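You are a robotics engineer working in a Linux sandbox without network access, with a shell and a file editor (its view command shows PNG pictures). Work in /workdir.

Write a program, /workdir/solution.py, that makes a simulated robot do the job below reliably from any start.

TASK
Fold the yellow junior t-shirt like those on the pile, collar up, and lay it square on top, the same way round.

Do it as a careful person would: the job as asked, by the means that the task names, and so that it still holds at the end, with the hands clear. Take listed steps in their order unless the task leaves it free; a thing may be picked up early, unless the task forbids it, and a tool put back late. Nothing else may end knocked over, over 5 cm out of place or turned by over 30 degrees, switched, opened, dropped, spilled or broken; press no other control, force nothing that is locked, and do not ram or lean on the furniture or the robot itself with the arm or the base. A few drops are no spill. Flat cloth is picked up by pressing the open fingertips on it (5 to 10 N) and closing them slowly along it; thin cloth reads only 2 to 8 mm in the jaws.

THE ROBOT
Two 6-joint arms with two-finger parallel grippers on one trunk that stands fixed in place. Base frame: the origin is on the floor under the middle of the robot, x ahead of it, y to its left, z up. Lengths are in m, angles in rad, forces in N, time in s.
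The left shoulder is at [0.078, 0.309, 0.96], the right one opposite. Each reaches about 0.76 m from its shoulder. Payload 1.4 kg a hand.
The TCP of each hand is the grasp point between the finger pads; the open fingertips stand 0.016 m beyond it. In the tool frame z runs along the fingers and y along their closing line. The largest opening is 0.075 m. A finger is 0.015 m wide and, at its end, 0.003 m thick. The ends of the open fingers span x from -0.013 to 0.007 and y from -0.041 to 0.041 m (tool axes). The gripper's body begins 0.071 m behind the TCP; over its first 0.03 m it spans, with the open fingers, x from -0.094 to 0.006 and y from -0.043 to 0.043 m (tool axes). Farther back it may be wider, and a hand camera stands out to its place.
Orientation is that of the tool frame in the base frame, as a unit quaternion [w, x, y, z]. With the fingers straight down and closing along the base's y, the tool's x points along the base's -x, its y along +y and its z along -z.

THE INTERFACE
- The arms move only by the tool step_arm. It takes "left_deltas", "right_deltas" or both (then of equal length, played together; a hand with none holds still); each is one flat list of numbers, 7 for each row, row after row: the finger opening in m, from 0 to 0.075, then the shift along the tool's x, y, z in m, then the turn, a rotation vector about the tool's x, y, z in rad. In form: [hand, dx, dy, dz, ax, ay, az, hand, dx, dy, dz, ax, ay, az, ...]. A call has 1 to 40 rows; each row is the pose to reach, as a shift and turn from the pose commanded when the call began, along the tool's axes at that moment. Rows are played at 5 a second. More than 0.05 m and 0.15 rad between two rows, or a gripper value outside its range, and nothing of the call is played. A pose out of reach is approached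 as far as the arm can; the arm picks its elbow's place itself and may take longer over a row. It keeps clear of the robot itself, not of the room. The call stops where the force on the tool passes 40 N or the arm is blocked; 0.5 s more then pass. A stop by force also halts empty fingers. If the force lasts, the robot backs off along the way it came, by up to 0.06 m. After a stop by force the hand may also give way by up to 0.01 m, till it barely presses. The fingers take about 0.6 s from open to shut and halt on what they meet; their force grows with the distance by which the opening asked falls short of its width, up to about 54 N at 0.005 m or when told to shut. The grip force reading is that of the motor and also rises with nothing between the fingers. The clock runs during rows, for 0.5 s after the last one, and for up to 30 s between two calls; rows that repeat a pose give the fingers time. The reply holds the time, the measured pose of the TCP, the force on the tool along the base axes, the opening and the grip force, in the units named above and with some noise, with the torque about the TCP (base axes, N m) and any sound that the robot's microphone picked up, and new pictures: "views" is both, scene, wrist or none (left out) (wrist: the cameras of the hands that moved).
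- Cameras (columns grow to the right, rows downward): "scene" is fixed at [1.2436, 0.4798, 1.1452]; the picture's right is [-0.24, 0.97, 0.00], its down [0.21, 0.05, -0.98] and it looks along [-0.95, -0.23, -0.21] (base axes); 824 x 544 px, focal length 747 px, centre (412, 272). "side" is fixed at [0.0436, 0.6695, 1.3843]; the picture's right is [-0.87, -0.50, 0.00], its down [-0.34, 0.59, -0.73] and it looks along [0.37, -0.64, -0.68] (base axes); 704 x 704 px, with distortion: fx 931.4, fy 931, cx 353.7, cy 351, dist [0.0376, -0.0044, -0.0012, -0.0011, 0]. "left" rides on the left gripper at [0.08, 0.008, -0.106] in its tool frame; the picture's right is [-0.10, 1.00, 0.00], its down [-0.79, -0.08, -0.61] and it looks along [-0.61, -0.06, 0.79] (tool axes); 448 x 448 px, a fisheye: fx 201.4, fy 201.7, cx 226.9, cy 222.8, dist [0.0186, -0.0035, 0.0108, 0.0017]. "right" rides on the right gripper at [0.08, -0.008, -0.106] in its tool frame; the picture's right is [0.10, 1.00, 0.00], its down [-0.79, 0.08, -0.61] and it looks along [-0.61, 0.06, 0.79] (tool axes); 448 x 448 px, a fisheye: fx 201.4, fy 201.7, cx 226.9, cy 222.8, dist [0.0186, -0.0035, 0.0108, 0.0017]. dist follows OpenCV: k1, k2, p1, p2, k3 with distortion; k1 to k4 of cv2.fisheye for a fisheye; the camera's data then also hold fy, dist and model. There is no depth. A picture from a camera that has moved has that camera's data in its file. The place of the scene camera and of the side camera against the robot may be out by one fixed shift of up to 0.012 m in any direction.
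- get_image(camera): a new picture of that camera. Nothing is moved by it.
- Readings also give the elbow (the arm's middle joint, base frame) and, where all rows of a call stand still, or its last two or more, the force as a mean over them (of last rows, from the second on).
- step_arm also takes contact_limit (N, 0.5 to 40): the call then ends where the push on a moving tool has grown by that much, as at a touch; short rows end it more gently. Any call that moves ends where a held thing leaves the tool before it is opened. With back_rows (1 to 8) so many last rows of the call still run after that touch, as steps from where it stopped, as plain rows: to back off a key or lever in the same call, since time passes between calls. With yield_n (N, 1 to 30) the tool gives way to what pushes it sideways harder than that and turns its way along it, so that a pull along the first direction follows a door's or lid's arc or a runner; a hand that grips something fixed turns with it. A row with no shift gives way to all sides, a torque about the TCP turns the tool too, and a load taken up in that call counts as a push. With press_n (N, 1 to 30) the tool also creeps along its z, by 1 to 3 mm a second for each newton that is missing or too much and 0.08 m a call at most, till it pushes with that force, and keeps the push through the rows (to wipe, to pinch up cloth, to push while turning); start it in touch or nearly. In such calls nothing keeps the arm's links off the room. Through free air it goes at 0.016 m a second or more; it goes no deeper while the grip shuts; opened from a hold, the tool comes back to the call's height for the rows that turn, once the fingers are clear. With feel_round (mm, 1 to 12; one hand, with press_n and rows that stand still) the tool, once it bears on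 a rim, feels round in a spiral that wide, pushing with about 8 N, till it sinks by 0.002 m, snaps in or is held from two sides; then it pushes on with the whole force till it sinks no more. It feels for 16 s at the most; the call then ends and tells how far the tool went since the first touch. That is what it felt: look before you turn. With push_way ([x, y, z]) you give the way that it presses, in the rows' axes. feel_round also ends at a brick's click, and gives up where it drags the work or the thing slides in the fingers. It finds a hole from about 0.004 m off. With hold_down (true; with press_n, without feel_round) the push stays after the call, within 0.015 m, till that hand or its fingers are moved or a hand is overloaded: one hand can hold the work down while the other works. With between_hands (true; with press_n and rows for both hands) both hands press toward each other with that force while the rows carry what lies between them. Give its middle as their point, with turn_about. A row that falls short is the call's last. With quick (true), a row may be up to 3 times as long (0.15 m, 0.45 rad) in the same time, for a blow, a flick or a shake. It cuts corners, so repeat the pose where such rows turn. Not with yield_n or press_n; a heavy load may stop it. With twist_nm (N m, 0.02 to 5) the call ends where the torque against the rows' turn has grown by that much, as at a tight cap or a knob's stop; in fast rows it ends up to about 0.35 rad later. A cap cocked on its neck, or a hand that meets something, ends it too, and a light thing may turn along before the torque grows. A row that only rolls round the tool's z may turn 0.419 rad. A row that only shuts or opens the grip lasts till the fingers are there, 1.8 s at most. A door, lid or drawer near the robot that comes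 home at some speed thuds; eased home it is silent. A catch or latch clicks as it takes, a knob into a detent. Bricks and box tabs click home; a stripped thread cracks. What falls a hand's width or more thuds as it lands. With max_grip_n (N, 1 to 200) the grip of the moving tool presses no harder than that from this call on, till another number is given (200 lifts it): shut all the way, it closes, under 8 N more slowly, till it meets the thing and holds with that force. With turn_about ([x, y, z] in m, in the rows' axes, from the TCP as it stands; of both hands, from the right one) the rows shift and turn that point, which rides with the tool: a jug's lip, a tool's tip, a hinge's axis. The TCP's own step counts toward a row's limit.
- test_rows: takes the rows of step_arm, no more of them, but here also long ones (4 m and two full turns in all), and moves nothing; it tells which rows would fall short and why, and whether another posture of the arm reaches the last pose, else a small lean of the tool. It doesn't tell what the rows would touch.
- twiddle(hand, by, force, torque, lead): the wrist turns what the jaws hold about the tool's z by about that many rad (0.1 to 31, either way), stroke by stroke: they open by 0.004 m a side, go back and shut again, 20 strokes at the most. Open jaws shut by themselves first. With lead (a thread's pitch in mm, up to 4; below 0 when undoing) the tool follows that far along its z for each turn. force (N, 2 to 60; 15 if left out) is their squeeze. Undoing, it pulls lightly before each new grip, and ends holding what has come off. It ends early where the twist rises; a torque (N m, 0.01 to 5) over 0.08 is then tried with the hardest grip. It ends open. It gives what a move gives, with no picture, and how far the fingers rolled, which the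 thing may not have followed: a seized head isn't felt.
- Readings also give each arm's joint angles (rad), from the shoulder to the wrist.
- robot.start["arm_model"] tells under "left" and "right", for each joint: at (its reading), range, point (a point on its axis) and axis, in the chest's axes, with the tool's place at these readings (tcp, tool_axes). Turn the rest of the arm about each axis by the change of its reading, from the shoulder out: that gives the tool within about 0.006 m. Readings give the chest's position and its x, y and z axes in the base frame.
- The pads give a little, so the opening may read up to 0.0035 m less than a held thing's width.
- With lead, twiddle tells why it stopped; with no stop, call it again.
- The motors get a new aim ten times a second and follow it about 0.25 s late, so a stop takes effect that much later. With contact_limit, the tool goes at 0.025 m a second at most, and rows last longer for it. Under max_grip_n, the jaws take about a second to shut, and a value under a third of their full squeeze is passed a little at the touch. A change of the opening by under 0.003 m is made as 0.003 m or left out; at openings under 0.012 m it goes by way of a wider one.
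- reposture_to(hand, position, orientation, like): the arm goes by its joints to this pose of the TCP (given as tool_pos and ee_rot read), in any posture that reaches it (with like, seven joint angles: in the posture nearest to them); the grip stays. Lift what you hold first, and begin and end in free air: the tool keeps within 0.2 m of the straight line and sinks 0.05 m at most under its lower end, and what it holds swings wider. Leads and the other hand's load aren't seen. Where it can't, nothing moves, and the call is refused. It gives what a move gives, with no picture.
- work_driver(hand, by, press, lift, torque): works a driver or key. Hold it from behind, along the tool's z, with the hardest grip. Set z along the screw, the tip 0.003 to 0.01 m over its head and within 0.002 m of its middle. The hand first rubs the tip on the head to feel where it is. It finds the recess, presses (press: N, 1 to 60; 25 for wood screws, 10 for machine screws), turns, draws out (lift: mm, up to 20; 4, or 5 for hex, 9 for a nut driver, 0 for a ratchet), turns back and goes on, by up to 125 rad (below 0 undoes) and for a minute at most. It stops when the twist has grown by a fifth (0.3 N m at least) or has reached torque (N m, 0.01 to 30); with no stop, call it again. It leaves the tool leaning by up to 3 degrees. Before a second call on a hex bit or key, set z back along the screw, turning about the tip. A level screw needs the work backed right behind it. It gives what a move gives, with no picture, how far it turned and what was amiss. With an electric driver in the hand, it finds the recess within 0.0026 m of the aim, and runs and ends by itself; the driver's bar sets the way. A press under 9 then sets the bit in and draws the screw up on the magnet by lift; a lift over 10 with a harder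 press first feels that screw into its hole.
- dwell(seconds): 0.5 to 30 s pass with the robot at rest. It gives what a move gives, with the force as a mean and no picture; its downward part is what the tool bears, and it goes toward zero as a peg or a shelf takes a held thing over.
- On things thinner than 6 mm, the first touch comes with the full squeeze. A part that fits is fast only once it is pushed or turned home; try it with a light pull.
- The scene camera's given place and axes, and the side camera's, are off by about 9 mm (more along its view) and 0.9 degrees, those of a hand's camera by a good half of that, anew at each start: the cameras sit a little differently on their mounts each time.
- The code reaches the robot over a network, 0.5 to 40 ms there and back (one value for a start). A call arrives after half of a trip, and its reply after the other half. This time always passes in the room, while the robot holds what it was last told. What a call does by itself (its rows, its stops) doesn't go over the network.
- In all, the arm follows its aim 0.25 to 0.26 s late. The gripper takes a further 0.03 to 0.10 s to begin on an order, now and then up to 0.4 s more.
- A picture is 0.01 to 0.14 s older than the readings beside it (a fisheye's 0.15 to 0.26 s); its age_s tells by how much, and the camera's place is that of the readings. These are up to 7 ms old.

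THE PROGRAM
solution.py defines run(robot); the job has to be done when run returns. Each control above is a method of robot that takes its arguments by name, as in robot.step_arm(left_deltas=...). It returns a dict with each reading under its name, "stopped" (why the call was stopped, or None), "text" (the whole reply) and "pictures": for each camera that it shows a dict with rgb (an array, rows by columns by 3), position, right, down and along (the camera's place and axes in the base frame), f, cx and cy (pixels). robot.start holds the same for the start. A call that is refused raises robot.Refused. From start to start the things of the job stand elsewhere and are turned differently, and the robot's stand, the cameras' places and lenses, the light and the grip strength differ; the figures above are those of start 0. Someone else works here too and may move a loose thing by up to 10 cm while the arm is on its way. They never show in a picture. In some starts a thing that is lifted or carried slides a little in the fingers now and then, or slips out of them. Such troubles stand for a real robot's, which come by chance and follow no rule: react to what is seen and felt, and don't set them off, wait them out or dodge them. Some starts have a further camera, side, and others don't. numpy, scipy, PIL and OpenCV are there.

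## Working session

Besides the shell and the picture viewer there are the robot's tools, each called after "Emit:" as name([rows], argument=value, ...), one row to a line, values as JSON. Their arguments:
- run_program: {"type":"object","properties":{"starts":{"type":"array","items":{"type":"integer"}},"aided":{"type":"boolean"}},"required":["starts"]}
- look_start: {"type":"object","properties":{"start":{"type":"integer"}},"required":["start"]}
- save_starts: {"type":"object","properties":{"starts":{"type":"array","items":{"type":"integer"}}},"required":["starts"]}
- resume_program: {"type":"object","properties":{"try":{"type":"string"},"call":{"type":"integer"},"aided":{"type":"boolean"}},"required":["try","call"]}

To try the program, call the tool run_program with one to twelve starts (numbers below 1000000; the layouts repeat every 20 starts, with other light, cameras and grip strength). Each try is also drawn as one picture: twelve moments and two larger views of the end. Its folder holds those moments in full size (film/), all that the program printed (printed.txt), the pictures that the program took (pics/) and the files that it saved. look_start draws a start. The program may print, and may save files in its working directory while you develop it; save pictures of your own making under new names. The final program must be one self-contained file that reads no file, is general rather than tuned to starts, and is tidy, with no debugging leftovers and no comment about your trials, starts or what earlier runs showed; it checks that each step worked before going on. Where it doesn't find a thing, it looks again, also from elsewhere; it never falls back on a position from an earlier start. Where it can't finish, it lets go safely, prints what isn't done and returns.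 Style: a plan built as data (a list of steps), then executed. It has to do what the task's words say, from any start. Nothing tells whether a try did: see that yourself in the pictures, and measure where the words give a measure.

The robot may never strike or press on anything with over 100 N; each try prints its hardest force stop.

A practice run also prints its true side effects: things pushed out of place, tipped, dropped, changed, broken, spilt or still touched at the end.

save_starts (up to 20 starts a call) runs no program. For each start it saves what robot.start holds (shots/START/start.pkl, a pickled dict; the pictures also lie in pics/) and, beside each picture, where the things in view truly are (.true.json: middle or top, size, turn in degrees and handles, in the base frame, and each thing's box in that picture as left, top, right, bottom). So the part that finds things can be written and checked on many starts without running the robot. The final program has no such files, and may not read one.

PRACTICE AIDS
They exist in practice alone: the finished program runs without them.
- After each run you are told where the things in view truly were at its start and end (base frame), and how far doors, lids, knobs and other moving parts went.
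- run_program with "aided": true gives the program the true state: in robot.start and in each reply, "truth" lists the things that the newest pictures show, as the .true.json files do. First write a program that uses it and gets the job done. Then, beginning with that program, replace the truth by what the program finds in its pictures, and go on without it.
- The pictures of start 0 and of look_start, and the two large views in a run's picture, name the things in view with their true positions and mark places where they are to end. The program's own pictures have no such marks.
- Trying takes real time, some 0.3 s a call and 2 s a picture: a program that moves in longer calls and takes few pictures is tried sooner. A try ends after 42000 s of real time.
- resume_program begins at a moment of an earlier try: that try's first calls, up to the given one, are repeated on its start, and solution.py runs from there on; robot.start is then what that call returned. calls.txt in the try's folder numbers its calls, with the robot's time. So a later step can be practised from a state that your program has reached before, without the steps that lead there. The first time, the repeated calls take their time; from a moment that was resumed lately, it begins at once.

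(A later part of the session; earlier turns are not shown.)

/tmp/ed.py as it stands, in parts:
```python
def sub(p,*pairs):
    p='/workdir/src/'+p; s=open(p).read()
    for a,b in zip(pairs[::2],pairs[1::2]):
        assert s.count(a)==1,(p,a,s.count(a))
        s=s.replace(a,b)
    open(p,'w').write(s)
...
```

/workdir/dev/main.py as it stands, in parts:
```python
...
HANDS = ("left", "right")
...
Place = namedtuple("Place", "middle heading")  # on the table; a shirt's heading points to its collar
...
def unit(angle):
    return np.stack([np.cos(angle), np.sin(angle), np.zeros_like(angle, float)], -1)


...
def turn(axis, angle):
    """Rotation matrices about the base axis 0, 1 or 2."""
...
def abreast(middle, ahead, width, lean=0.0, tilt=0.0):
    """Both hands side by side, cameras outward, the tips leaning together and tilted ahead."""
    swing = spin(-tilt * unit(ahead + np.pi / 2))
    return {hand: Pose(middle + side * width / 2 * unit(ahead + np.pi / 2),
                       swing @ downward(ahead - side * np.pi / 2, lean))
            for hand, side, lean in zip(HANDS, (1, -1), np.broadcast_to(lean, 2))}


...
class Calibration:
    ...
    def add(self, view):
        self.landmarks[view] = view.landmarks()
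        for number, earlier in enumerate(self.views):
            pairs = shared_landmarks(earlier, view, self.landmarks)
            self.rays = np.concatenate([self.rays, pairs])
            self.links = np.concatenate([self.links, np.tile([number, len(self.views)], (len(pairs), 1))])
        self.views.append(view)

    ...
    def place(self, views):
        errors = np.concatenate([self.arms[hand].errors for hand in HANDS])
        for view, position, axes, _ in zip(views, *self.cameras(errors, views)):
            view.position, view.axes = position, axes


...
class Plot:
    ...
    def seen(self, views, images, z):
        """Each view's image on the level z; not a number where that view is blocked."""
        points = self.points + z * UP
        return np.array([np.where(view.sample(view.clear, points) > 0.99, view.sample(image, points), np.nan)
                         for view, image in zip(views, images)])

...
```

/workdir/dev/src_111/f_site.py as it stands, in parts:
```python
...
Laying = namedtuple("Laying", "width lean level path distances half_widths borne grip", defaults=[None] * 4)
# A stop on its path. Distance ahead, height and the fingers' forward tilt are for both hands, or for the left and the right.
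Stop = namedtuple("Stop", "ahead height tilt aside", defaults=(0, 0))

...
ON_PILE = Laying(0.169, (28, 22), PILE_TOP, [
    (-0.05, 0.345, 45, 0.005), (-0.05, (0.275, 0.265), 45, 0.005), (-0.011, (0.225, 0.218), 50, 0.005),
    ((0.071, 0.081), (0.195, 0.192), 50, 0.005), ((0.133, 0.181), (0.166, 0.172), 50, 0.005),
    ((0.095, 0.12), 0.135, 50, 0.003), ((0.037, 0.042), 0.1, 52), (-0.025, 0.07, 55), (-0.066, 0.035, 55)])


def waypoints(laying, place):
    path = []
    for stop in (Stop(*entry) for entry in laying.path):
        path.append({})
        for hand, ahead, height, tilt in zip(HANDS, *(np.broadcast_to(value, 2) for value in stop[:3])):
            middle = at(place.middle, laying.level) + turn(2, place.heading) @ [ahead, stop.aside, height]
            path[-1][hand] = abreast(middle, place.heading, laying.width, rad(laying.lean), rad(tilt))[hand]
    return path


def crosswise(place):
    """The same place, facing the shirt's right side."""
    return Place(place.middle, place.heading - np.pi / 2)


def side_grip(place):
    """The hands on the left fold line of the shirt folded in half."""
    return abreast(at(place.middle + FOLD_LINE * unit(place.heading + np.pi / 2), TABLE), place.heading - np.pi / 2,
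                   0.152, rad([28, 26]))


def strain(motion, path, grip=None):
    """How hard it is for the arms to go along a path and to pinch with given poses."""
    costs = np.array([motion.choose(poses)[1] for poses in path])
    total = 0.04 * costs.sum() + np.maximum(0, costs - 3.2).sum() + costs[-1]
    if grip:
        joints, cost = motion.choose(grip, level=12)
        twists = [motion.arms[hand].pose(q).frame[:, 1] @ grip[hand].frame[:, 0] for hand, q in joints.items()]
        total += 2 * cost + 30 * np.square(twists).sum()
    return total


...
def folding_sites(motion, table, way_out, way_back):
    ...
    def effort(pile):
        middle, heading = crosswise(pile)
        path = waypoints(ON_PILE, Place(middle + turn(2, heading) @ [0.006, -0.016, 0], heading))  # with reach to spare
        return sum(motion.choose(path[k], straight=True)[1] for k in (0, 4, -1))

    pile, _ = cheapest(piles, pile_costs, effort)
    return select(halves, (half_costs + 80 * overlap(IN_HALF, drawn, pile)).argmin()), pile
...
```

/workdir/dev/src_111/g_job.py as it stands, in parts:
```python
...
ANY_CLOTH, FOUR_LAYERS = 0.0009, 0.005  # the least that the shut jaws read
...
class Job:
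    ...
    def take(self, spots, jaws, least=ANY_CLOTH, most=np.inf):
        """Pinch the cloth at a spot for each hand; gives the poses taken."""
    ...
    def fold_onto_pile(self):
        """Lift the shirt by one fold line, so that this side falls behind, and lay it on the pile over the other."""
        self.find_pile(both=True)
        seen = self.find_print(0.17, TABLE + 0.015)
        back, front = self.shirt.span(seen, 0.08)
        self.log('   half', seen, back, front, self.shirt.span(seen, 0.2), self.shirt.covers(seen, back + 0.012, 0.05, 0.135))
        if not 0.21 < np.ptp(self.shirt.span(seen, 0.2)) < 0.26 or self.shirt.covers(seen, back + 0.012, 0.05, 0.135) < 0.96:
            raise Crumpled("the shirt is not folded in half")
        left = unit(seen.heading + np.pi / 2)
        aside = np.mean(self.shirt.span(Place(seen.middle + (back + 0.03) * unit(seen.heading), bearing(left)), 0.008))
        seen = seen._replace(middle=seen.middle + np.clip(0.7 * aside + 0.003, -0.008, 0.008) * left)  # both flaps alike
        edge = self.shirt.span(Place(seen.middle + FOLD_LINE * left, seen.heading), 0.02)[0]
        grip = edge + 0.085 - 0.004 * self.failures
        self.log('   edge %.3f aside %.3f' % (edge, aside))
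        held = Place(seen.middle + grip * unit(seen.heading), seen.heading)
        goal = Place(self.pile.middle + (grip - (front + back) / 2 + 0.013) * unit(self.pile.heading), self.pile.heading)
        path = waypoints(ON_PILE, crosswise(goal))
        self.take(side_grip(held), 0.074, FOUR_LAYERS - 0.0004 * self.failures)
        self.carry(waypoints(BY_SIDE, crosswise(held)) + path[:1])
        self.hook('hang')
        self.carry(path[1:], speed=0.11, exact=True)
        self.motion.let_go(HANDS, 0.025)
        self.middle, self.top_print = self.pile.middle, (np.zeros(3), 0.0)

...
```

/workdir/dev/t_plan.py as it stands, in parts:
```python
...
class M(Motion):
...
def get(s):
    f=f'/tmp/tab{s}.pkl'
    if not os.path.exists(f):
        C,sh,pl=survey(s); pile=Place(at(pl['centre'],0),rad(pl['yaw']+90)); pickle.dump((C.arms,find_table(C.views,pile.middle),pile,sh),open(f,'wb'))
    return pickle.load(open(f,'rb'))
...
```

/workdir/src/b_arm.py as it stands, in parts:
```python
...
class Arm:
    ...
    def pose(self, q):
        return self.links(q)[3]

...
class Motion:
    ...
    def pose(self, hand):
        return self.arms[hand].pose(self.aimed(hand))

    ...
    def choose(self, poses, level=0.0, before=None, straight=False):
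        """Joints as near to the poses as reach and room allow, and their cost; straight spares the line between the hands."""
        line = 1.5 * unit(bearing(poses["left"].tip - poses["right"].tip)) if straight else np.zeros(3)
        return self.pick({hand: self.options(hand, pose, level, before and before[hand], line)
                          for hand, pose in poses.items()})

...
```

```bash
cd /workdir/dev; cat devrun.py; cat driver.py; cat t_w5.py; cat t_lean.py; cat /tmp/t2.py; cat t_plan.py | head -60
```

```text
"""dev only: checkpoints and logging around the job"""
import sys,os,glob,pickle,copyreg,time,traceback; sys.path.insert(0,'/workdir/dev')
import main
from main import *
from spy import Spy,log
np.set_printoptions(precision=3,suppress=True,linewidth=200)
def P(p): return '(%.3f %.3f %.0f)'%(*p.middle[:2],np.degrees(wrap(p.heading)))
def truth(job):
    T=job.motion.robot.truth or []
    sh=[t for t in T if t['name'].startswith('yellow')]; pl=sorted([t for t in T if t['name'].startswith('folded')],key=lambda t:-t['centre'][2])
    return (sh[0] if sh else None),(Place(at(pl[0]['centre'],0),rad(pl[0]['yaw']+90)) if pl else None)
class Pk(pickle.Pickler):
    def __init__(s,f,keep): super().__init__(f); s.keep=keep
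    def reducer_override(s,o):
        if isinstance(o,Spy): return (type(None),())
        if isinstance(o,View) and not any(o is k for k in s.keep): return (copyreg._reconstructor,(View,object,None),{k:v for k,v in o.__dict__.items() if k not in('rgb','clear','yellow','red','green')})
        return NotImplemented
def key(r): return '%.1f_%.3f_%.3f'%(r['clock'],r['left_tool_pos'][0],r['right_tool_pos'][1])
def save(job,tag,extra=None,keep=8):
    r=job.motion.reply; job.motion.reply={k:v for k,v in r.items() if k!='pictures'}
    with open(f'ck_{tag}_{key(r)}.pkl','wb') as f: Pk(f,job.calibration.views[-keep:]).dump((job,extra,job.motion.robot.n,job.motion.robot.truth))
    job.motion.reply=r; log(f'== CK {tag} call {job.motion.robot.n} t={r["clock"]}')
def start(robot):
    spy=Spy(robot)
    if robot.start['clock']==0: return Job(spy),None
    s=os.getcwd().split('_start')[1]; c=[]
    for f in glob.glob(f'/workdir/runs/*_start{s}/ck_*.pkl'):
        t,x,y=map(float,f[:-4].split('_')[-3:]); c.append((abs(t-robot.start['clock'])*.002+abs(x-robot.start['left_tool_pos'][0])+abs(y-robot.start['right_tool_pos'][1]),-os.path.getmtime(f),f))
    d,_,f=min(c); job,extra,spy.n,_=pickle.load(open(f,'rb')); log('resumed',f,d)
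    job.motion.robot=spy; job.motion.reply=robot.start
    return job,extra
def load(run,tag):
    f=sorted(glob.glob(f'/workdir/runs/{run}/ck_{tag}_*.pkl'),key=os.path.getmtime)[-1]; job,extra,n,T=pickle.load(open(f,'rb'))
    class R: truth=T
    for a in job.arms.values():
        if len(a.errors)==18: a.errors=np.r_[a.errors,0,0,0]; a.nominal_base=a.__dict__.pop('base')
    job.motion.robot=R; return job,extra
def L(job): return [(*t['centre'][:2],(t['yaw']+270)%360-180) for t in sorted([t for t in job.motion.robot.truth if t['name'].startswith('folded')],key=lambda t:-t['centre'][2])]
def layers(job): return ' '.join('(%.3f %.3f %.0f)'%l for l in L(job))

def brief(job):
    sh,_=truth(job)
    return 'open %.2f hem %s sleeves %s neck %s'%(sh['lies_open'],*[np.array(sh['own_corners'])[k:k+2].tolist() for k in(0,2)],sh['neck'])+' corners %s top %s'%(sh['corners'],sh['top_z']) if sh else '-'
def hook(job,tag):
    if tag=='hang': job.motion.robot.get_image(camera='scene'); job.motion.robot.get_image(camera='right')
    elif tag=='setback': job.motion.robot.get_image(camera='scene'); return
    elif tag=='missed': snap(job.motion); job.motion.robot.get_image(camera='scene'); log('  truth',brief(job)); return
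    elif tag=='pushed': log('  pile',P(job.pile),'true',layers(job)); return
    else: log('  truth',brief(job),'pile',P(job.pile),layers(job))
    job.count=getattr(job,'count',0)+1; save(job,tag+(str(job.count) if tag=='hang' else ''),keep=4)
Job.log=Motion.log=staticmethod(log); Job.hook=hook

def steps(job,*names):
    try:
        for n in names: log('>>',n); getattr(job,n)()
        log('>> done')
    except Exception as e:
        log('>> FAILED',repr(e),traceback.format_exc()[-600:])
    import resource; log('mem',resource.getrusage(0).ru_maxrss//1024,'cpu',round(time.process_time()))
def number(): return int(os.getcwd().split('_start')[1].split('_')[0])

def go(job,first=0):
    job.__dict__.setdefault('failures',0)
    try: execute(job,first); log('>> done')
    except Exception as e: log('>> CRASH',repr(e),traceback.format_exc()[-900:])
    log('  final',brief(job),layers(job))

def snap(m):
    for c in HANDS: m.robot.get_image(camera=c)
def closeups():
    take,lg=Job.take,Motion.let_go
    def take2(s,*a,**k): take(s,*a,**k); snap(s.motion)
    def let_go(m,hands,*a): snap(m); lg(m,hands,*a); snap(m)
    Job.take=take2; Motion.let_go=let_go

def lay(job,path,film=False,speed=.11,width=.16,lean=20,**kw):
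    """from the 'hang' checkpoint of the last fold"""
    m=job.motion; mid=(m.pose('left').tip+m.pose('right').tip)/2; u=unit(job.pile.heading)
    goal=Place(job.pile.middle+((mid-job.pile.middle)@u)*u,job.pile.heading)
    W=[waypoints(Laying(width,lean,PILE_TOP,[p[:3]],(0,0),0),crosswise(Place(goal.middle+(p[3] if len(p)>3 else 0)*u,goal.heading)))[0] for p in path]
    for part in ([[w] for w in W] if film else [W]):
        job.carry(part,speed=speed,exact=True,**kw)
        if film:
            m.robot.get_image(camera='scene')
            log('   at',*[np.round((m.arms[h].pose(m.reached(h)).tip-at(job.pile.middle,PILE_TOP))@turn(2,job.pile.heading-np.pi/2),3) for h in HANDS],*[np.round(np.degrees(np.arcsin(m.pose(h).frame[:,2]@unit(job.pile.heading-np.pi/2)))) for h in HANDS])
    m.let_go(HANDS,.025); job.middle,job.top_print=job.pile.middle,(np.zeros(3),0.); job.inspect()
def runno(): return int(os.path.basename(os.getcwd()).split('_')[0])
def report(m,paths):
    for h,(p,f) in paths.items():
        w=bearing(p.tip[1]-p.tip[0]); T=[t for t in m.trace if t[0]==h]; e=np.array([t[1]-t[2] for t in T])
        W=bearing(np.array([f[max(1,min(k,5))] for k in range(7)])) if len(paths)==1 else np.full(7,w)
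        ends=Pusher.FINGERTIPS@p.frame[3].T; lead=ends[(ends@unit(W[3])).argmax()]; z=p.frame[3][:,2]; I=lambda v:np.round(np.asarray(v)).astype(int).tolist()
        log('    how',dict(z=I(e[:6,2]*1e3),al=I((e*unit(W)).sum(1)[:6]*1e3),lead=I((lead[2]-ends[:,2].min())*1e3),tilt=I(np.degrees(np.arctan2(z@unit(W[3]),-z[2]))),lean=I(np.degrees(np.arctan2(z@unit(W[3]+np.pi/2),-z[2]))),cam=I(np.degrees(wrap(bearing(-p.frame[3][:,0]*-1)-W[3]))),end=I(T[5][1][:2]*1e3)))
Motion.report=report

def lay2(job,path=None,film=False,speed=.11,back=0.,**kw):
    """from the 'hang' checkpoint of the last fold, with the stops after the first"""
    m=job.motion; mid=(m.pose('left').tip+m.pose('right').tip)/2; u=unit(job.pile.heading)
    goal=Place(job.pile.middle+((mid-job.pile.middle)@u-.005-back)*u,job.pile.heading)
    W=waypoints(ON_PILE._replace(path=path or ON_PILE.path[1:],**kw),crosswise(goal))
    for part in ([[w] for w in W] if film else [W]):
        job.carry(part,speed=speed,exact=True)
        if film:
            m.robot.get_image(camera=film)
            log('   at',*[np.round((m.arms[h].pose(m.reached(h)).tip-at(job.pile.middle,PILE_TOP))@turn(2,job.pile.heading-np.pi/2),3) for h in HANDS],*[np.round(np.degrees(np.arcsin(m.pose(h).frame[:,2]@unit(job.pile.heading-np.pi/2)))) for h in HANDS])
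    m.let_go(HANDS,.025); job.middle,job.top_print=job.pile.middle,(np.zeros(3),0.); job.inspect()

def hang_poses(place,z,width=.169,lean=(28,22),tilt=(45,45),twist=(0,0),dz=0.,skew=0.,roll=(0,0)):
    """hands over a place (heading = way the main panel faces); twist>0 turns the hand to the left"""
    P={}
    for i,h in enumerate(HANDS):
        s=1-2*i; p=abreast(at(place.middle,z+s*dz/2)+s*skew/2*unit(place.heading),place.heading,width,rad(lean[i]),rad(tilt[i]))[h]
        P[h]=Pose(p.tip,turn(2,rad(twist[i]))@p.frame@turn(2,-rad(roll[i])))
    return P
def angles(m,heading):
    out=[]
    for i,h in enumerate(HANDS):
        F=turn(2,heading).T@m.arms[h].pose(m.reached(h)).frame; z=F[:,2]; y=F[:,1]*np.sign(F[0,1]+F[2,1])
        out.append('%s lean %.0f tilt %.0f ytw %.0f'%(h[0],np.degrees(np.arcsin(z[1]))*(2*i-1),np.degrees(np.arctan2(z[0],-z[2])),np.degrees(np.arcsin(y[1]))))
    return ' | '.join(out)+' w %.3f ten %.3f'%(length(m.tip('left')-m.tip('right')),m.tension())
def hangtest(job,place,z,variants,cams=('scene',)):
    m=job.motion
    for k,v in enumerate(variants):
        job.carry([hang_poses(place,z,**v)],exact=True,hold=4)
        for c in cams: m.robot.get_image(camera=c)
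        log('  VAR',k,v,angles(m,place.heading))

def lay3(job,leans,path=None,speed=.11,cam='scene',film=()):
    """from the 'hang' checkpoint of the last fold, with (left,right) leans for each stop"""
    m=job.motion; mid=(m.pose('left').tip+m.pose('right').tip)/2; u=unit(job.pile.heading)
    goal=Place(job.pile.middle+((mid-job.pile.middle)@u-.005)*u,job.pile.heading); path=path or ON_PILE.path
    W=[waypoints(ON_PILE._replace(path=[p],lean=l),crosswise(goal))[0] for p,l in zip(path,leans)]
    job.carry(W[:1],exact=True,hold=3); m.robot.get_image(camera=cam); log('  HANG',angles(m,goal.heading-np.pi/2))
    for k,part in enumerate([[w] for w in W[1:]] if film else [W[1:]]):
        job.carry(part,speed=speed,exact=True)
        for c in film or (): m.robot.get_image(camera=c)
        log('  VAR',k+1,{},angles(m,goal.heading-np.pi/2),*[np.round((m.tip(h)-at(job.pile.middle,PILE_TOP))@turn(2,job.pile.heading-np.pi/2)*1e3) for h in HANDS])
    m.let_go(HANDS,.025); job.middle,job.top_print=job.pile.middle,(np.zeros(3),0.); job.inspect()
import sys; sys.path.insert(0,'/workdir/dev')
from devrun import *
def run(robot):
    job,_=start(robot); go(job)
from t_plan import *
for n in map(int,sys.argv[1:]):
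    arms,T,pile,sh=get(n); m=M(arms)
    pu=Pusher(arms,T,pile,Pusher.LADEN); po=Pusher(arms,T,pile,Pusher.BARE,outward=True); A,B=folding_sites(m,T,po,pu); W=waiting_site(m,T,po,A,B)
    u=unborne(T,A); D=Place(A.middle+(u+DRAWN_ON)*(u>0)*unit(A.heading),A.heading)
    print(n,P(pile),'A',P(A),'unborne %.3f'%u,'margin %.3f'%T.depth(rectangle(A,-.118,0,FOLD_LINE)).min(),'B',P(B),'W',W and P(W),'ov %.3f'%overlap(IN_HALF,D,B,0),[round(m.choose(p)[1],1) for p in waypoints(IN_HALF._replace(width=.3),A)[:2]],flush=True)
from devrun import *
import re
for run in sys.argv[1:]:
  for d in sorted(glob.glob(f'/workdir/runs/{int(run):03d}_start*')):
    r=os.path.basename(d); T=open(d+'/log.txt').read()
    if 'CK laid' not in T: continue
    l=[x for x in T.split('\n') if x.startswith('   half')][-1]; x,y,hd=map(float,re.search(r'array\(\[\s*([-\d.]+)\s*,\s*([-\d.]+)\s*,.*?float64\(([-\d.e]+)',l).groups())
    edge=float(re.findall(r'edge ([-\d.]+) aside',T)[-1]); job,_=load(r,'print'); m=job.motion
    held=Place(np.array([x,y,0])+(edge+.085)*unit(hd),hd)
    sp,c=m.levelled(side_grip(held),Outline(pile_points(job.pile)))
    u=unit(hd); pin={h:u@sp[h].frame for h in HANDS}   # fold line in tool axes
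    f=sorted(glob.glob(d+'/ck_hang*.pkl'),key=os.path.getmtime)[-1]; job=pickle.load(open(f,'rb'))[0]; m=job.motion
    P={h:m.arms[h].pose(m.reached(h)) for h in HANDS}; v=P['left'].tip-P['right'].tip; dz=v[2]; v/=length(v); hg={h:v@P[h].frame for h in HANDS}
    A=lambda w:(np.degrees(np.arctan2(abs(w[2]),abs(w[0]))),np.degrees(np.arcsin(w[1])))
    print(r,*['%s pinch %3.0f/%3.0f hang %3.0f/%3.0f out %3.0f'%(h[0],*A(pin[h]),*A(hg[h]),A(pin[h])[0]-A(hg[h])[0]) for h in HANDS],'dz %.0f'%(dz*1e3),sep='  ')
from devrun import *
import t_plan
arms,T,pile,sh=t_plan.get(4); m=t_plan.M(arms)
P=[(-0.05, 0.345, (45,15), 0.005), (-0.05, (0.275, 0.265), (45,15), 0.005), (-0.011, (0.225, 0.218), (50,20), 0.005),
    ((0.071, 0.081), (0.195, 0.192), (50,40), 0.005), ((0.133, 0.181), (0.166, 0.172), 50, 0.005),
    ((0.095, 0.12), 0.135, 50, 0.003), ((0.037, 0.042), 0.1, 52), (-0.025, 0.07, 55), (-0.066, 0.035, 55)]
for B,lean in [((.385,.34,100),(20,30)),((.385,.34,100),(14,36)),((.385,.34,100),(6,44)),((.4,.32,100),(14,36))]:
    print(B,lean); hd=rad(B[2]); site=crosswise(Place(np.array([B[0],B[1],0])-.015*unit(hd),hd)); before=None
    for w in waypoints(ON_PILE._replace(path=P,lean=lean),site):
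        q,c=m.choose(w,before=before,straight=True); before=q; out=[]
        for i,h in enumerate(HANDS):
            F=turn(2,site.heading).T@m.arms[h].pose(q[h]).frame; z=F[:,2]; y=F[:,1]*np.sign(F[0,1]+F[2,1])
            out.append('%s lean %3.0f tilt %3.0f ytw %3.0f'%(h[0],np.degrees(np.arcsin(z[1]))*(2*i-1),np.degrees(np.arctan2(z[0],-z[2])),np.degrees(np.arcsin(y[1]))))
        print('   %.2f'%c,' | '.join(out))
from surv import *
class M(Motion):
    def __init__(s,arms): s.arms=arms; s.aim={h:arms[h].parked for h in HANDS}
P=lambda p:'(%.2f %.2f %d)'%(*p.middle[:2],np.degrees(p.heading))
import os
def get(s):
    f=f'/tmp/tab{s}.pkl'
    if not os.path.exists(f):
        C,sh,pl=survey(s); pile=Place(at(pl['centre'],0),rad(pl['yaw']+90)); pickle.dump((C.arms,find_table(C.views,pile.middle),pile,sh),open(f,'wb'))
    return pickle.load(open(f,'rb'))
def sim(pu,p):
    L=[]
    for k in range(14):
        r=pu.next_stroke(p)
        if r is None: break
        st,h,(po,f)=r; z=po.frame[2][:,2]; L.append('%s%d:%d/%d'%(h[0],st.face,st.distance*1e3,np.degrees(np.arctan2(z@unit(bearing(f[2])),-z[2])))); p=pushed(p,st)
    d,an=misplacement(p,pu.goal); return f'{" ".join(L)} left {d:.3f} {np.degrees(an):.0f}',p
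if __name__=='__main__':
  for s in map(int,sys.argv[1:]):
    arms,T,pile,sh=get(s); m=M(arms)
    t=time.time(); pu=Pusher(arms,T,pile,Pusher.LADEN); po=Pusher(arms,T,pile,Pusher.BARE,outward=True); t0=time.time()-t; t=time.time(); A,B=folding_sites(m,T,po,pu); c=[float(q.remaining(Place(B.middle[None],B.heading[None]))[0]) for q in(po,pu)]; t=time.time()-t
    S1=spreading_site(m,T,[pile],BY_SLEEVES,-.02,.02); S2=spreading_site(m,T,[pile,B],BY_HEM,.08,.19)
    print(f'{s} pile {P(pile)} S1 {P(S1)} S2 {P(S2)} A {P(A)} B {P(B)} cost {c[0]:.2f} {c[1]:.2f} {t0:.0f}+{t:.0f}s')
    pb=Pusher(arms,T,B,Pusher.BARE); c=pb.remaining(select(pile,None))[0]; o,p=sim(pb,pile._replace(middle=(g:=pb.drag_goal(pile)))); o='%.2f %s '%(c,g)+o; print('    out',o,'| back',sim(pu,p)[0],flush=True)
```

```bash
cd /workdir/dev; python3 t_lean.py 111 109 2>&1 | tail -30; for r in 119 122 123 116; do grep -h "HANG\|VAR\|bulges\|top print" ../runs/${r}_start439/log.txt; echo; done
```

```text
111_start420  l pinch   8/ 11 hang  28/ 16 out -20  r pinch  38/ -0 hang  35/ 10 out   3  dz -4
111_start426  l pinch  35/ 13 hang  32/  4 out   3  r pinch  10/ -0 hang  25/  1 out -15  dz -6
111_start429  l pinch  28/  0 hang  34/  1 out  -6  r pinch  30/  0 hang  20/ -2 out  10  dz -4
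111_start430  l pinch  28/  0 hang  34/  0 out  -6  r pinch  26/ -0 hang  22/  0 out   4  dz 3
111_start437  l pinch  28/  0 hang  37/  2 out  -9  r pinch  26/  0 hang  25/  4 out   1  dz -6
111_start439  l pinch  28/  0 hang  35/ -1 out  -7  r pinch  26/ -0 hang  21/  1 out   5  dz 0
111_start440  l pinch  23/ 12 hang  29/  7 out  -6  r pinch  26/  0 hang  34/  9 out  -8  dz 0
111_start446  l pinch  35/  8 hang  35/  5 out   1  r pinch  14/  0 hang  23/  1 out  -9  dz -1
111_start460  l pinch  25/ 17 hang  28/ 10 out  -4  r pinch  26/ -0 hang  38/ 10 out -12  dz -0
109_start260  l pinch  25/ 11 hang  29/  8 out  -4  r pinch  26/  0 hang  30/  6 out  -4  dz -0
109_start262  l pinch  36/  0 hang  34/  1 out   2  r pinch  18/  0 hang  24/  2 out  -6  dz -3
109_start264  l pinch  36/ -0 hang  36/  4 out   0  r pinch  18/  0 hang  23/  1 out  -5  dz -1
109_start267  l pinch  28/  0 hang  33/ -1 out  -5  r pinch  26/ -0 hang  23/  1 out   3  dz -1
109_start268  l pinch  28/ -0 hang  33/  0 out  -5  r pinch  26/ -0 hang  23/ -0 out   3  dz -0
109_start269  l pinch  28/  1 hang  33/  0 out  -5  r pinch  26/ -0 hang  24/  1 out   2  dz -3
109_start270  l pinch  28/  0 hang  29/ -2 out  -1  r pinch  30/  0 hang  26/  3 out   4  dz -14
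109_start273  l pinch  28/  0 hang  34/  3 out  -6  r pinch  26/  0 hang  23/  0 out   3  dz 2
109_start278  l pinch  28/  0 hang  35/  6 out  -7  r pinch  26/ -0 hang  23/ -0 out   3  dz 1
109_start284  l pinch  28/  0 hang  34/  1 out  -6  r pinch  18/  0 hang  23/  1 out  -5  dz -1
109_start300  l pinch  27/  4 hang  23/ 10 out   4  r pinch  26/  0 hang  36/ 11 out -10  dz 1
  HANG l lean 44 tilt 43 ytw -1 | r lean 15 tilt 30 ytw -1 w 0.145 ten 0.027
  VAR 1 {} l lean 29 tilt 51 ytw -2 | r lean 20 tilt 35 ytw 4 w 0.150 ten 0.019 [-68.  54.  40.] [-64. -96.  39.]
   top print (array([-0.018,  0.007,  0.   ]), np.float64(0.018714909433483307))

  HANG l lean 45 tilt 46 ytw -0 | r lean 15 tilt 30 ytw -1 w 0.144 ten 0.027
  VAR 1 {} l lean 29 tilt 51 ytw -2 | r lean 20 tilt 35 ytw 4 w 0.150 ten 0.019 [-68.  54.  39.] [-65. -96.  39.]
   top print (array([-0.016,  0.007,  0.   ]), np.float64(0.043846982716658545))

  HANG l lean 44 tilt 43 ytw -1 | r lean 16 tilt 30 ytw -2 w 0.145 ten 0.027
  VAR 1 {} l lean 30 tilt 51 ytw -1 | r lean 21 tilt 33 ytw 2 w 0.149 ten 0.017 [-69.  53.  40.] [-67. -96.  40.]
   top print (array([-0.016,  0.007,  0.   ]), np.float64(0.05134765857061829))
   top print (array([-0.017,  0.007,  0.   ]), np.float64(0.05422476763337425))
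   bulges [array([-101.,  -55.]), array([-68.,  72.]), array([-102.,   -9.]), array([-62., -81.]), array([-22.,  77.]), array([-97.,  37.])]
   top print (array([-0.017,  0.007,  0.   ]), np.float64(0.06767779653706185))
   bulges [array([-93.,  71.]), array([-102.,  -67.])]
   top print (array([-0.017,  0.006,  0.   ]), np.float64(0.0644042248229848))

  HANG l lean 46 tilt 47 ytw 0 | r lean 14 tilt 31 ytw -1 w 0.145 ten 0.026
  VAR 1 {} l lean 44 tilt 43 ytw -1 | r lean 11 tilt 16 ytw 0 w 0.146 ten 0.023 [-57.  23. 267.] [ -48. -123.  268.]
  VAR 2 {} l lean 44 tilt 48 ytw -1 | r lean 11 tilt 20 ytw 0 w 0.147 ten 0.025 [-18.  30. 221.] [ -11. -116.  220.]
  VAR 3 {} l lean 44 tilt 48 ytw -1 | r lean 11 tilt 39 ytw 0 w 0.147 ten 0.024 [ 62.  60. 189.] [ 78. -86. 191.]
  VAR 4 {} l lean 44 tilt 66 ytw -1 | r lean 11 tilt 48 ytw 1 w 0.146 ten 0.034 [125.  66. 163.] [173. -72. 164.]
  VAR 5 {} l lean 44 tilt 49 ytw -1 | r lean 11 tilt 49 ytw 0 w 0.148 ten 0.019 [ 89.  62. 122.] [117. -83. 129.]
  VAR 6 {} l lean 39 tilt 47 ytw -2 | r lean 14 tilt 52 ytw 0 w 0.149 ten 0.016 [ 33.  53. 103.] [ 42. -95.  98.]
  VAR 7 {} l lean 34 tilt 51 ytw -2 | r lean 18 tilt 47 ytw 1 w 0.148 ten 0.015 [-29.  54.  73.] [-26. -95.  70.]
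  VAR 8 {} l lean 30 tilt 55 ytw -0 | r lean 20 tilt 35 ytw 4 w 0.150 ten 0.019 [-69.  54.  40.] [-63. -96.  40.]
   top print (array([-0.015,  0.006,  0.   ]), np.float64(0.009559744127017211))
```

```bash
cd /workdir/dev; time python3 t_w5.py 0 1 2 3 4 5 6 7 8 9 10 11 12 13 14 15 16 17 18 19 2>&1 | tee /tmp/sites_before.txt
```

```text
0 (0.54 0.17 55) A (0.56 0.00 45) unborne 0.034 margin -0.034 B (0.39 0.34 100) W (0.36 0.66 29) ov 0.000 [np.float64(1.7), np.float64(5.8)]
1 (0.47 -0.47 7) A (0.46 0.08 55) unborne 0.000 margin 0.142 B (0.43 -0.26 80) W None ov 0.000 [np.float64(1.3), np.float64(1.8)]
2 (0.44 -0.32 -24) A (0.54 0.02 55) unborne 0.000 margin 0.184 B (0.40 -0.28 80) W None ov 0.000 [np.float64(1.7), np.float64(4.3)]
3 (0.51 -0.53 -12) A (0.49 0.06 55) unborne 0.000 margin 0.023 B (0.43 -0.26 70) W None ov 0.000 [np.float64(1.4), np.float64(2.4)]
4 (0.69 -0.09 50) A (0.41 0.16 65) unborne 0.000 margin 0.051 B (0.58 -0.16 100) W None ov 0.000 [np.float64(1.4), np.float64(3.2)]
5 (0.47 -0.35 12) A (0.51 0.04 55) unborne 0.000 margin 0.100 B (0.40 -0.28 80) W None ov 0.000 [np.float64(1.5), np.float64(2.6)]
6 (0.69 0.01 31) A (0.41 0.16 65) unborne 0.000 margin 0.042 B (0.58 -0.16 100) W None ov 0.000 [np.float64(1.6), np.float64(5.1)]
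7 (0.56 -0.33 -13) A (0.49 0.04 55) unborne 0.000 margin 0.030 B (0.43 -0.28 70) W None ov 0.000 [np.float64(1.3), np.float64(1.8)]
8 (0.55 -0.47 -25) A (0.49 0.08 55) unborne 0.000 margin 0.029 B (0.43 -0.24 70) W None ov 0.000 [np.float64(1.4), np.float64(2.0)]
9 (0.39 -0.27 13) A (0.51 0.02 55) unborne 0.000 margin 0.189 B (0.40 -0.30 80) W None ov 0.000 [np.float64(1.3), np.float64(2.0)]
10 (0.43 -0.31 -2) A (0.49 0.04 55) unborne 0.000 margin 0.121 B (0.43 -0.28 70) W None ov 0.000 [np.float64(1.2), np.float64(1.8)]
11 (0.54 -0.44 31) A (0.49 0.08 55) unborne 0.000 margin 0.084 B (0.43 -0.24 70) W None ov 0.000 [np.float64(1.3), np.float64(1.8)]
12 (0.48 -0.48 4) A (0.49 0.04 55) unborne 0.000 margin 0.080 B (0.43 -0.28 70) W None ov 0.000 [np.float64(1.3), np.float64(1.8)]
13 (0.50 -0.15 -14) A (0.49 0.06 55) unborne 0.000 margin 0.023 B (0.43 -0.26 70) W None ov 0.000 [np.float64(1.4), np.float64(2.4)]
14 (0.29 -0.42 13) A (0.49 0.06 55) unborne 0.000 margin 0.166 B (0.40 -0.28 80) W None ov 0.000 [np.float64(1.4), np.float64(2.1)]
15 (0.39 -0.39 32) A (0.51 0.04 55) unborne 0.000 margin 0.156 B (0.40 -0.28 90) W None ov 0.000 [np.float64(1.6), np.float64(3.3)]
16 (0.48 -0.34 -4) A (0.49 0.06 55) unborne 0.000 margin 0.167 B (0.43 -0.26 70) W None ov 0.000 [np.float64(1.3), np.float64(1.8)]
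17 (0.47 -0.22 14) A (0.51 0.04 55) unborne 0.000 margin 0.190 B (0.40 -0.28 90) W None ov 0.000 [np.float64(1.4), np.float64(2.7)]
18 (0.64 -0.13 71) A (0.41 0.14 65) unborne 0.000 margin 0.069 B (0.58 -0.18 100) W None ov 0.000 [np.float64(1.3), np.float64(1.9)]
19 (0.45 -0.47 -28) A (0.49 0.06 55) unborne 0.000 margin 0.076 B (0.43 -0.26 70) W None ov 0.000 [np.float64(1.4), np.float64(2.0)]
real	5m52.774s
user	5m47.689s
sys	0m3.377s
```

```bash
cd /workdir/dev; cat ed.py; cat > /tmp/e1.py <<'EOF'
from ed import *
sub('f_site.py','''# A stop on its path. Distance ahead, height and the fingers' forward tilt are for both hands, or for the left and the right.
Stop = namedtuple("Stop", "ahead height tilt aside", defaults=(0, 0))''','''# A stop on its path. Distance ahead, height and the fingers' forward tilt are for both hands, or for the left and the right;
# swung is the share of a sideways swing of both hands that holds there.
Stop = namedtuple("Stop", "ahead height tilt aside swung", defaults=(0, 0, 0))''',
'''    (-0.05, 0.345, 45, 0.005), (-0.05, (0.275, 0.265), 45, 0.005), (-0.011, (0.225, 0.218), 50, 0.005),
    ((0.071, 0.081), (0.195, 0.192), 50, 0.005), ((0.133, 0.181), (0.166, 0.172), 50, 0.005),
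    ((0.095, 0.12), 0.135, 50, 0.003), ((0.037, 0.042), 0.1, 52), (-0.025, 0.07, 55), (-0.066, 0.035, 55)])''',
'''    (-0.05, 0.345, (45, 15), 0.005, 1), (-0.05, (0.275, 0.265), (45, 15), 0.005, 1), (-0.011, (0.225, 0.218), (50, 20), 0.005, 1),
    ((0.071, 0.081), (0.195, 0.192), (50, 40), 0.005, 1), ((0.133, 0.181), (0.166, 0.172), 50, 0.005, 1),
    ((0.095, 0.12), 0.135, 50, 0.003, 1), ((0.037, 0.042), 0.1, 52, 0, 0.7), (-0.025, 0.07, 55, 0, 0.35), (-0.066, 0.035, 55)])''',
'''def waypoints(laying, place):
    path = []
    for stop in (Stop(*entry) for entry in laying.path):
        path.append({})
''','''def waypoints(laying, place, swing=0):
    path = []
    for stop in (Stop(*entry) for entry in laying.path):
        lean = laying.lean + stop.swung * swing * np.array([1, -1])
        path.append({})
''',
'''abreast(middle, place.heading, laying.width, rad(laying.lean), rad(tilt))[hand]''','''abreast(middle, place.heading, laying.width, rad(lean), rad(tilt))[hand]''')
EOF
PYTHONPATH=.:$PYTHONPATH python3 /tmp/e1.py && python3 build.py; cat > /tmp/t3.py <<'EOF'
from devrun import *
import t_plan
arms,T,pile,sh=t_plan.get(4); m=t_plan.M(arms)
for B in [(.43,-.26,70),(.43,-.28,70),(.43,-.24,70),(.43,-.26,80),(.40,-.28,80),(.40,-.30,80),(.40,-.28,90),(.58,-.16,100),(.58,-.18,100),(.385,.34,100)]:
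  print(B)
  for sw in (28,21,14,0,-14,-22):
    hd=rad(B[2]); site=crosswise(Place(np.array([B[0],B[1],0])-.015*unit(hd),hd)); before=None; out=[]; tot=0
    for k,w in enumerate(waypoints(ON_PILE,site,sw)):
        if k not in (0,2,4,6): continue
        q,c=m.choose(w,straight=True); o=''; tot+=c
        for i,h in enumerate(HANDS):
            F=turn(2,site.heading).T@m.arms[h].pose(q[h]).frame; z=F[:,2]; y=F[:,1]*np.sign(F[0,1]+F[2,1])
            o+=' %3.0f/%3.0f'%(np.degrees(np.arcsin(z[1]))*(2*i-1),np.degrees(np.arctan2(z[0],-z[2])))
        out.append('%.2f'%c+o)
    print('   %3d tot %.2f |'%(sw,tot),' | '.join(out))
EOF
PYTHONPATH=.:$PYTHONPATH python3 /tmp/t3.py
```

```text
def sub(p,*pairs):
    p='/workdir/src/'+p; s=open(p).read()
    for a,b in zip(pairs[::2],pairs[1::2]):
        assert s.count(a)==1,(p,a,s.count(a))
        s=s.replace(a,b)
    open(p,'w').write(s)
def between(p,a,b,new):
    p='/workdir/src/'+p; s=open(p).read(); assert s.count(a)==1,(a,s.count(a)); i=s.index(a); j=s.index(b,i+1) if b else len(s)
    open(p,'w').write(s[:i]+new+s[j:])
(0.43, -0.26, 70)
    28 tot 0.21 | 0.14  56/ 45  -2/ 34 | 0.00  56/ 50  -6/ 20 | 0.08  55/ 62  -6/ 50 | 0.00  48/ 52   2/ 52
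    21 tot 0.16 | 0.09  49/ 45   4/ 31 | 0.00  49/ 50   1/ 20 | 0.08  48/ 62   1/ 50 | 0.00  43/ 52   7/ 52
    14 tot 0.13 | 0.05  42/ 45  11/ 27 | 0.00  42/ 50   8/ 20 | 0.08  41/ 63   8/ 50 | 0.00  38/ 52  12/ 52
     0 tot 0.18 | 0.06  30/ 49  25/ 27 | 0.00  28/ 50  22/ 20 | 0.12  28/ 68  22/ 50 | 0.00  28/ 52  22/ 52
   -14 tot 0.43 | 0.16  14/ 59  39/ 32 | 0.00  14/ 50  36/ 20 | 0.27  15/ 76  36/ 50 | 0.00  18/ 52  32/ 52
   -22 tot 0.74 | 0.23   7/ 63  40/ 31 | 0.01   7/ 54  44/ 20 | 0.50   9/ 83  44/ 50 | 0.00  13/ 52  37/ 52
(0.43, -0.28, 70)
    28 tot 0.27 | 0.08  56/ 45  -4/ 31 | 0.00  56/ 50  -6/ 20 | 0.19  57/ 74  -6/ 50 | 0.00  48/ 52   2/ 52
    21 tot 0.21 | 0.08  49/ 45   3/ 31 | 0.00  49/ 50   1/ 20 | 0.12  49/ 68   1/ 50 | 0.00  43/ 52   7/ 52
    14 tot 0.18 | 0.06  44/ 50  10/ 27 | 0.00  42/ 50   8/ 20 | 0.12  42/ 68   8/ 50 | 0.00  38/ 52  12/ 52
     0 tot 0.27 | 0.08  31/ 54  24/ 27 | 0.00  28/ 50  22/ 20 | 0.19  29/ 72  22/ 50 | 0.00  28/ 52  22/ 52
   -14 tot 0.70 | 0.19  16/ 63  38/ 32 | 0.00  14/ 50  36/ 20 | 0.51  17/ 84  36/ 50 | 0.00  18/ 52  32/ 52
   -22 tot 1.60 | 0.33   9/ 67  40/ 34 | 0.03   9/ 57  44/ 20 | 1.23  15/ 87  44/ 50 | 0.00  13/ 52  37/ 52
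(0.43, -0.24, 70)
    28 tot 0.18 | 0.15  56/ 45  -1/ 34 | 0.00  56/ 50  -6/ 20 | 0.04  58/ 62  -6/ 50 | 0.00  48/ 52   2/ 52
    21 tot 0.13 | 0.09  49/ 45   5/ 30 | 0.00  49/ 50   1/ 20 | 0.04  51/ 61   1/ 50 | 0.00  43/ 52   7/ 52
    14 tot 0.09 | 0.05  42/ 45  11/ 27 | 0.00  42/ 50   8/ 20 | 0.04  44/ 60   8/ 50 | 0.00  38/ 52  12/ 52
     0 tot 0.10 | 0.06  29/ 49  25/ 27 | 0.00  28/ 50  22/ 20 | 0.04  30/ 59  22/ 50 | 0.00  28/ 52  22/ 52
   -14 tot 0.21 | 0.09  17/ 53  39/ 27 | 0.00  14/ 50  36/ 20 | 0.12  14/ 68  36/ 50 | 0.00  18/ 52  32/ 52
   -22 tot 0.39 | 0.13   6/ 59  47/ 28 | 0.00   6/ 50  44/ 20 | 0.27   7/ 75  44/ 50 | 0.00  13/ 52  37/ 52
(0.43, -0.26, 80)
    28 tot 0.08 | 0.08  56/ 45  -6/ 31 | 0.00  56/ 50  -6/ 20 | 0.00  56/ 50  -6/ 50 | 0.00  48/ 52   2/ 52
    21 tot 0.08 | 0.08  49/ 45   1/ 31 | 0.00  49/ 50   1/ 20 | 0.00  49/ 50   1/ 50 | 0.00  43/ 52   7/ 52
    14 tot 0.09 | 0.08  42/ 45   8/ 31 | 0.00  42/ 50   8/ 20 | 0.01  43/ 55   8/ 50 | 0.00  38/ 52  12/ 52
     0 tot 0.16 | 0.12  26/ 52  22/ 31 | 0.00  28/ 50  22/ 20 | 0.05  31/ 59  22/ 50 | 0.00  28/ 52  22/ 52
   -14 tot 0.53 | 0.31  17/ 63  37/ 39 | 0.00  14/ 50  36/ 20 | 0.22  16/ 72  36/ 50 | 0.00  18/ 52  32/ 52
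   -22 tot 1.01 | 0.52  11/ 66  38/ 40 | 0.04   9/ 56  44/ 20 | 0.45  10/ 79  44/ 50 | 0.00  13/ 52  37/ 52
(0.4, -0.28, 80)
    28 tot 0.08 | 0.08  56/ 45  -7/ 31 | 0.00  56/ 50  -6/ 20 | 0.00  56/ 50  -6/ 50 | 0.00  48/ 52   2/ 52
    21 tot 0.08 | 0.08  49/ 45   0/ 31 | 0.00  49/ 50   1/ 20 | 0.00  49/ 50   1/ 50 | 0.00  43/ 52   7/ 52
    14 tot 0.08 | 0.08  42/ 45   7/ 31 | 0.00  42/ 50   8/ 20 | 0.00  42/ 50   8/ 50 | 0.00  38/ 52  12/ 52
     0 tot 0.21 | 0.17  32/ 53  21/ 35 | 0.00  28/ 50  22/ 20 | 0.05  31/ 59  22/ 50 | 0.00  28/ 52  22/ 52
   -14 tot 0.70 | 0.46  18/ 63  27/ 40 | 0.00  14/ 50  36/ 20 | 0.24  17/ 72  36/ 50 | 0.00  18/ 52  32/ 52
   -22 tot 1.39 | 0.84  13/ 69  35/ 46 | 0.07   9/ 56  44/ 20 | 0.47   8/ 82  44/ 50 | 0.00  13/ 52  37/ 52
(0.4, -0.3, 80)
    28 tot 0.08 | 0.08  56/ 45  -8/ 31 | 0.00  56/ 50  -6/ 20 | 0.00  56/ 50  -6/ 50 | 0.00  48/ 52   2/ 52
    21 tot 0.09 | 0.08  49/ 45  -1/ 31 | 0.00  49/ 50   1/ 20 | 0.01  51/ 55   1/ 50 | 0.00  43/ 52   7/ 52
    14 tot 0.09 | 0.08  42/ 45   6/ 31 | 0.00  42/ 50   8/ 20 | 0.01  44/ 55   8/ 50 | 0.00  38/ 52  12/ 52
     0 tot 0.27 | 0.18  29/ 57  20/ 34 | 0.00  28/ 50  22/ 20 | 0.09  29/ 65  22/ 50 | 0.00  28/ 52  22/ 52
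   -14 tot 0.98 | 0.56  20/ 67  26/ 39 | 0.05  13/ 58  36/ 20 | 0.37  18/ 76  36/ 50 | 0.00  18/ 52  32/ 52
   -22 tot 2.28 | 1.14  11/ 77  33/ 48 | 0.16   8/ 64  36/ 17 | 0.97  15/ 82  44/ 50 | 0.02  14/ 55  37/ 52
(0.4, -0.28, 90)
    28 tot 0.05 | 0.05  56/ 45  -9/ 27 | 0.00  56/ 50  -6/ 20 | 0.00  56/ 50  -6/ 50 | 0.00  48/ 52   2/ 52
    21 tot 0.09 | 0.09  49/ 45  -3/ 31 | 0.00  49/ 50   1/ 20 | 0.00  49/ 50   1/ 50 | 0.00  43/ 52   7/ 52
    14 tot 0.09 | 0.09  42/ 45   4/ 30 | 0.00  42/ 50   8/ 20 | 0.00  42/ 50   8/ 50 | 0.00  38/ 52  12/ 52
     0 tot 0.31 | 0.30  32/ 61  17/ 37 | 0.00  28/ 50  22/ 20 | 0.01  30/ 54  22/ 50 | 0.00  28/ 52  22/ 52
   -14 tot 1.23 | 0.90  19/ 71  21/ 44 | 0.13  18/ 56  29/ 17 | 0.18  17/ 68  36/ 50 | 0.02  18/ 52  31/ 56
   -22 tot 2.57 | 1.57  12/ 82  28/ 49 | 0.34  11/ 67  35/ 23 | 0.57  10/ 82  44/ 54 | 0.09  15/ 55  32/ 46
(0.58, -0.16, 100)
    28 tot 0.15 | 0.12  56/ 45  -8/ 35 | 0.00  56/ 50  -6/ 24 | 0.02  56/ 50  -6/ 58 | 0.00  48/ 52   2/ 52
    21 tot 0.17 | 0.12  49/ 45  -1/ 35 | 0.00  49/ 50   1/ 24 | 0.04  51/ 55   1/ 58 | 0.00  43/ 52   7/ 52
    14 tot 0.18 | 0.14  44/ 50   6/ 35 | 0.00  42/ 50   8/ 24 | 0.04  44/ 55   8/ 58 | 0.00  38/ 52  12/ 52
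     0 tot 0.39 | 0.26  31/ 61  20/ 38 | 0.00  28/ 50  22/ 24 | 0.12  29/ 65  22/ 58 | 0.00  28/ 52  22/ 52
   -14 tot 1.15 | 0.50  17/ 71  34/ 42 | 0.06  18/ 57  35/ 28 | 0.59  16/ 83  35/ 65 | 0.00  18/ 52  32/ 52
   -22 tot 2.31 | 0.76  12/ 77  41/ 45 | 0.18   9/ 67  43/ 32 | 1.35  19/ 79  47/ 77 | 0.01  14/ 55  37/ 52
(0.58, -0.18, 100)
    28 tot 0.16 | 0.13  56/ 45  -8/ 35 | 0.00  56/ 50  -6/ 20 | 0.04  58/ 56  -6/ 58 | 0.00  48/ 52   2/ 52
    21 tot 0.17 | 0.13  49/ 45  -1/ 35 | 0.01  49/ 50   1/ 24 | 0.04  51/ 55   1/ 58 | 0.00  43/ 52   7/ 52
    14 tot 0.22 | 0.14  44/ 50   6/ 35 | 0.01  42/ 50   8/ 24 | 0.08  45/ 60   8/ 58 | 0.00  38/ 52  12/ 52
     0 tot 0.46 | 0.27  31/ 61  19/ 38 | 0.01  28/ 50  22/ 24 | 0.19  30/ 69  22/ 58 | 0.00  28/ 52  22/ 52
   -14 tot 1.63 | 0.60  19/ 75  33/ 42 | 0.10  16/ 65  35/ 28 | 0.92  23/ 81  35/ 65 | 0.01  20/ 56  32/ 52
   -22 tot 3.44 | 0.95   9/ 82  40/ 48 | 0.28   7/ 73  42/ 35 | 2.17  19/ 90  47/ 76 | 0.04  16/ 59  37/ 52
(0.385, 0.34, 100)
    28 tot 16.10 | 4.24  29/ 48  16/ 74 | 1.64  44/ 34   8/ 70 | 9.97  56/ 47  18/ 91 | 0.25  43/ 42   5/ 69
    21 tot 11.14 | 3.12  22/ 41  20/ 70 | 1.15  44/ 36  16/ 61 | 6.75  49/ 50  22/ 94 | 0.12  37/ 46   7/ 63
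    14 tot 6.94 | 2.16  16/ 38  19/ 70 | 0.71  37/ 40  19/ 55 | 4.03  42/ 50  28/ 92 | 0.03  38/ 52  14/ 55
     0 tot 2.50 | 1.09  16/ 38  37/ 56 | 0.22  28/ 50  30/ 42 | 1.19  28/ 50  35/ 92 | 0.00  28/ 52  22/ 52
   -14 tot 0.76 | 0.44  15/ 37  44/ 46 | 0.08  14/ 50  39/ 35 | 0.23  14/ 50  42/ 80 | 0.00  18/ 52  32/ 52
   -22 tot 0.39 | 0.23   6/ 45  54/ 39 | 0.01   6/ 50  47/ 24 | 0.15   6/ 50  47/ 76 | 0.00  13/ 52  37/ 52
```

```bash
cd /workdir/dev; cat > /tmp/e1.py <<'EOF'
from ed import *
sub('f_site.py','''def strain(motion, path, grip=None):''','''def way_onto_pile(motion, site, lean):
    """The folded end curls unless the right hand is swung well back from its lean at the pinch; reach may allow less."""
    paths = [waypoints(ON_PILE, site, 40 - lean - less) for less in (0, 14, 28)]
    costs = [sum(motion.choose(path[k], straight=True)[1] for k in (0, 2, 4)) for path in paths]
    return paths[np.argmin(np.add(costs, [0, 1.4, 2.8]))]


def strain(motion, path, grip=None):''',
'''        return sum(motion.choose(path[k], straight=True)[1] for k in (0, 4, -1))

    pile''','''        return sum(motion.choose(path[k], straight=True)[1] for k in (1, 4, -1))

    pile''')
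sub('g_job.py','''        path = waypoints(ON_PILE, crosswise(goal))
        self.take(side_grip(held), 0.074, FOUR_LAYERS - 0.0004 * self.failures)
''','''        fingers = self.take(side_grip(held), 0.074, FOUR_LAYERS - 0.0004 * self.failures)["right"].frame[:, 2]
        path = way_onto_pile(self.motion, crosswise(goal), np.degrees(np.arcsin(fingers @ unit(seen.heading))))
''')
EOF
PYTHONPATH=.:$PYTHONPATH python3 /tmp/e1.py && python3 build.py; (python3 t_w5.py 0 2 4 6 9 10 14 15 > /tmp/s1.txt &  python3 t_w5.py 1 3 5 7 17 18 19 13 > /tmp/s2.txt; wait); cat /tmp/s1.txt /tmp/s2.txt | sort -n | cut -c1-110
```

```text
0 (0.54 0.17 55) A (0.56 0.00 45) unborne 0.034 margin -0.034 B (0.40 0.32 100) W (0.36 0.66 29) ov 0.000 [np.
1 (0.47 -0.47 7) A (0.46 0.06 55) unborne 0.000 margin 0.142 B (0.43 -0.28 80) W None ov 0.000 [np.float64(1.1
2 (0.44 -0.32 -24) A (0.54 0.02 55) unborne 0.000 margin 0.184 B (0.40 -0.28 80) W None ov 0.000 [np.float64(1
3 (0.51 -0.53 -12) A (0.49 0.06 55) unborne 0.000 margin 0.023 B (0.43 -0.26 70) W None ov 0.000 [np.float64(1
4 (0.69 -0.09 50) A (0.41 0.16 65) unborne 0.000 margin 0.051 B (0.58 -0.16 100) W None ov 0.000 [np.float64(1
5 (0.47 -0.35 12) A (0.51 0.04 55) unborne 0.000 margin 0.100 B (0.40 -0.28 90) W None ov 0.000 [np.float64(1.
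6 (0.69 0.01 31) A (0.41 0.16 65) unborne 0.000 margin 0.042 B (0.58 -0.16 100) W None ov 0.000 [np.float64(1.
7 (0.56 -0.33 -13) A (0.49 0.04 55) unborne 0.000 margin 0.030 B (0.43 -0.28 70) W None ov 0.000 [np.float64(1
9 (0.39 -0.27 13) A (0.51 0.02 55) unborne 0.000 margin 0.189 B (0.40 -0.30 80) W None ov 0.000 [np.float64(1.
10 (0.43 -0.31 -2) A (0.49 0.04 55) unborne 0.000 margin 0.121 B (0.43 -0.28 70) W None ov 0.000 [np.float64(1
13 (0.50 -0.15 -14) A (0.49 0.06 55) unborne 0.000 margin 0.023 B (0.43 -0.26 70) W None ov 0.000 [np.float64(
14 (0.29 -0.42 13) A (0.49 0.06 55) unborne 0.000 margin 0.166 B (0.40 -0.28 90) W None ov 0.000 [np.float64(1
15 (0.39 -0.39 32) A (0.51 0.04 55) unborne 0.000 margin 0.156 B (0.40 -0.28 90) W None ov 0.000 [np.float64(1
17 (0.47 -0.22 14) A (0.51 0.04 55) unborne 0.000 margin 0.190 B (0.40 -0.28 90) W None ov 0.000 [np.float64(1
18 (0.64 -0.13 71) A (0.41 0.14 65) unborne 0.000 margin 0.069 B (0.58 -0.18 100) W None ov 0.000 [np.float64(
19 (0.45 -0.47 -28) A (0.49 0.08 55) unborne 0.000 margin 0.076 B (0.40 -0.26 90) W None ov 0.000 [np.float64(
```

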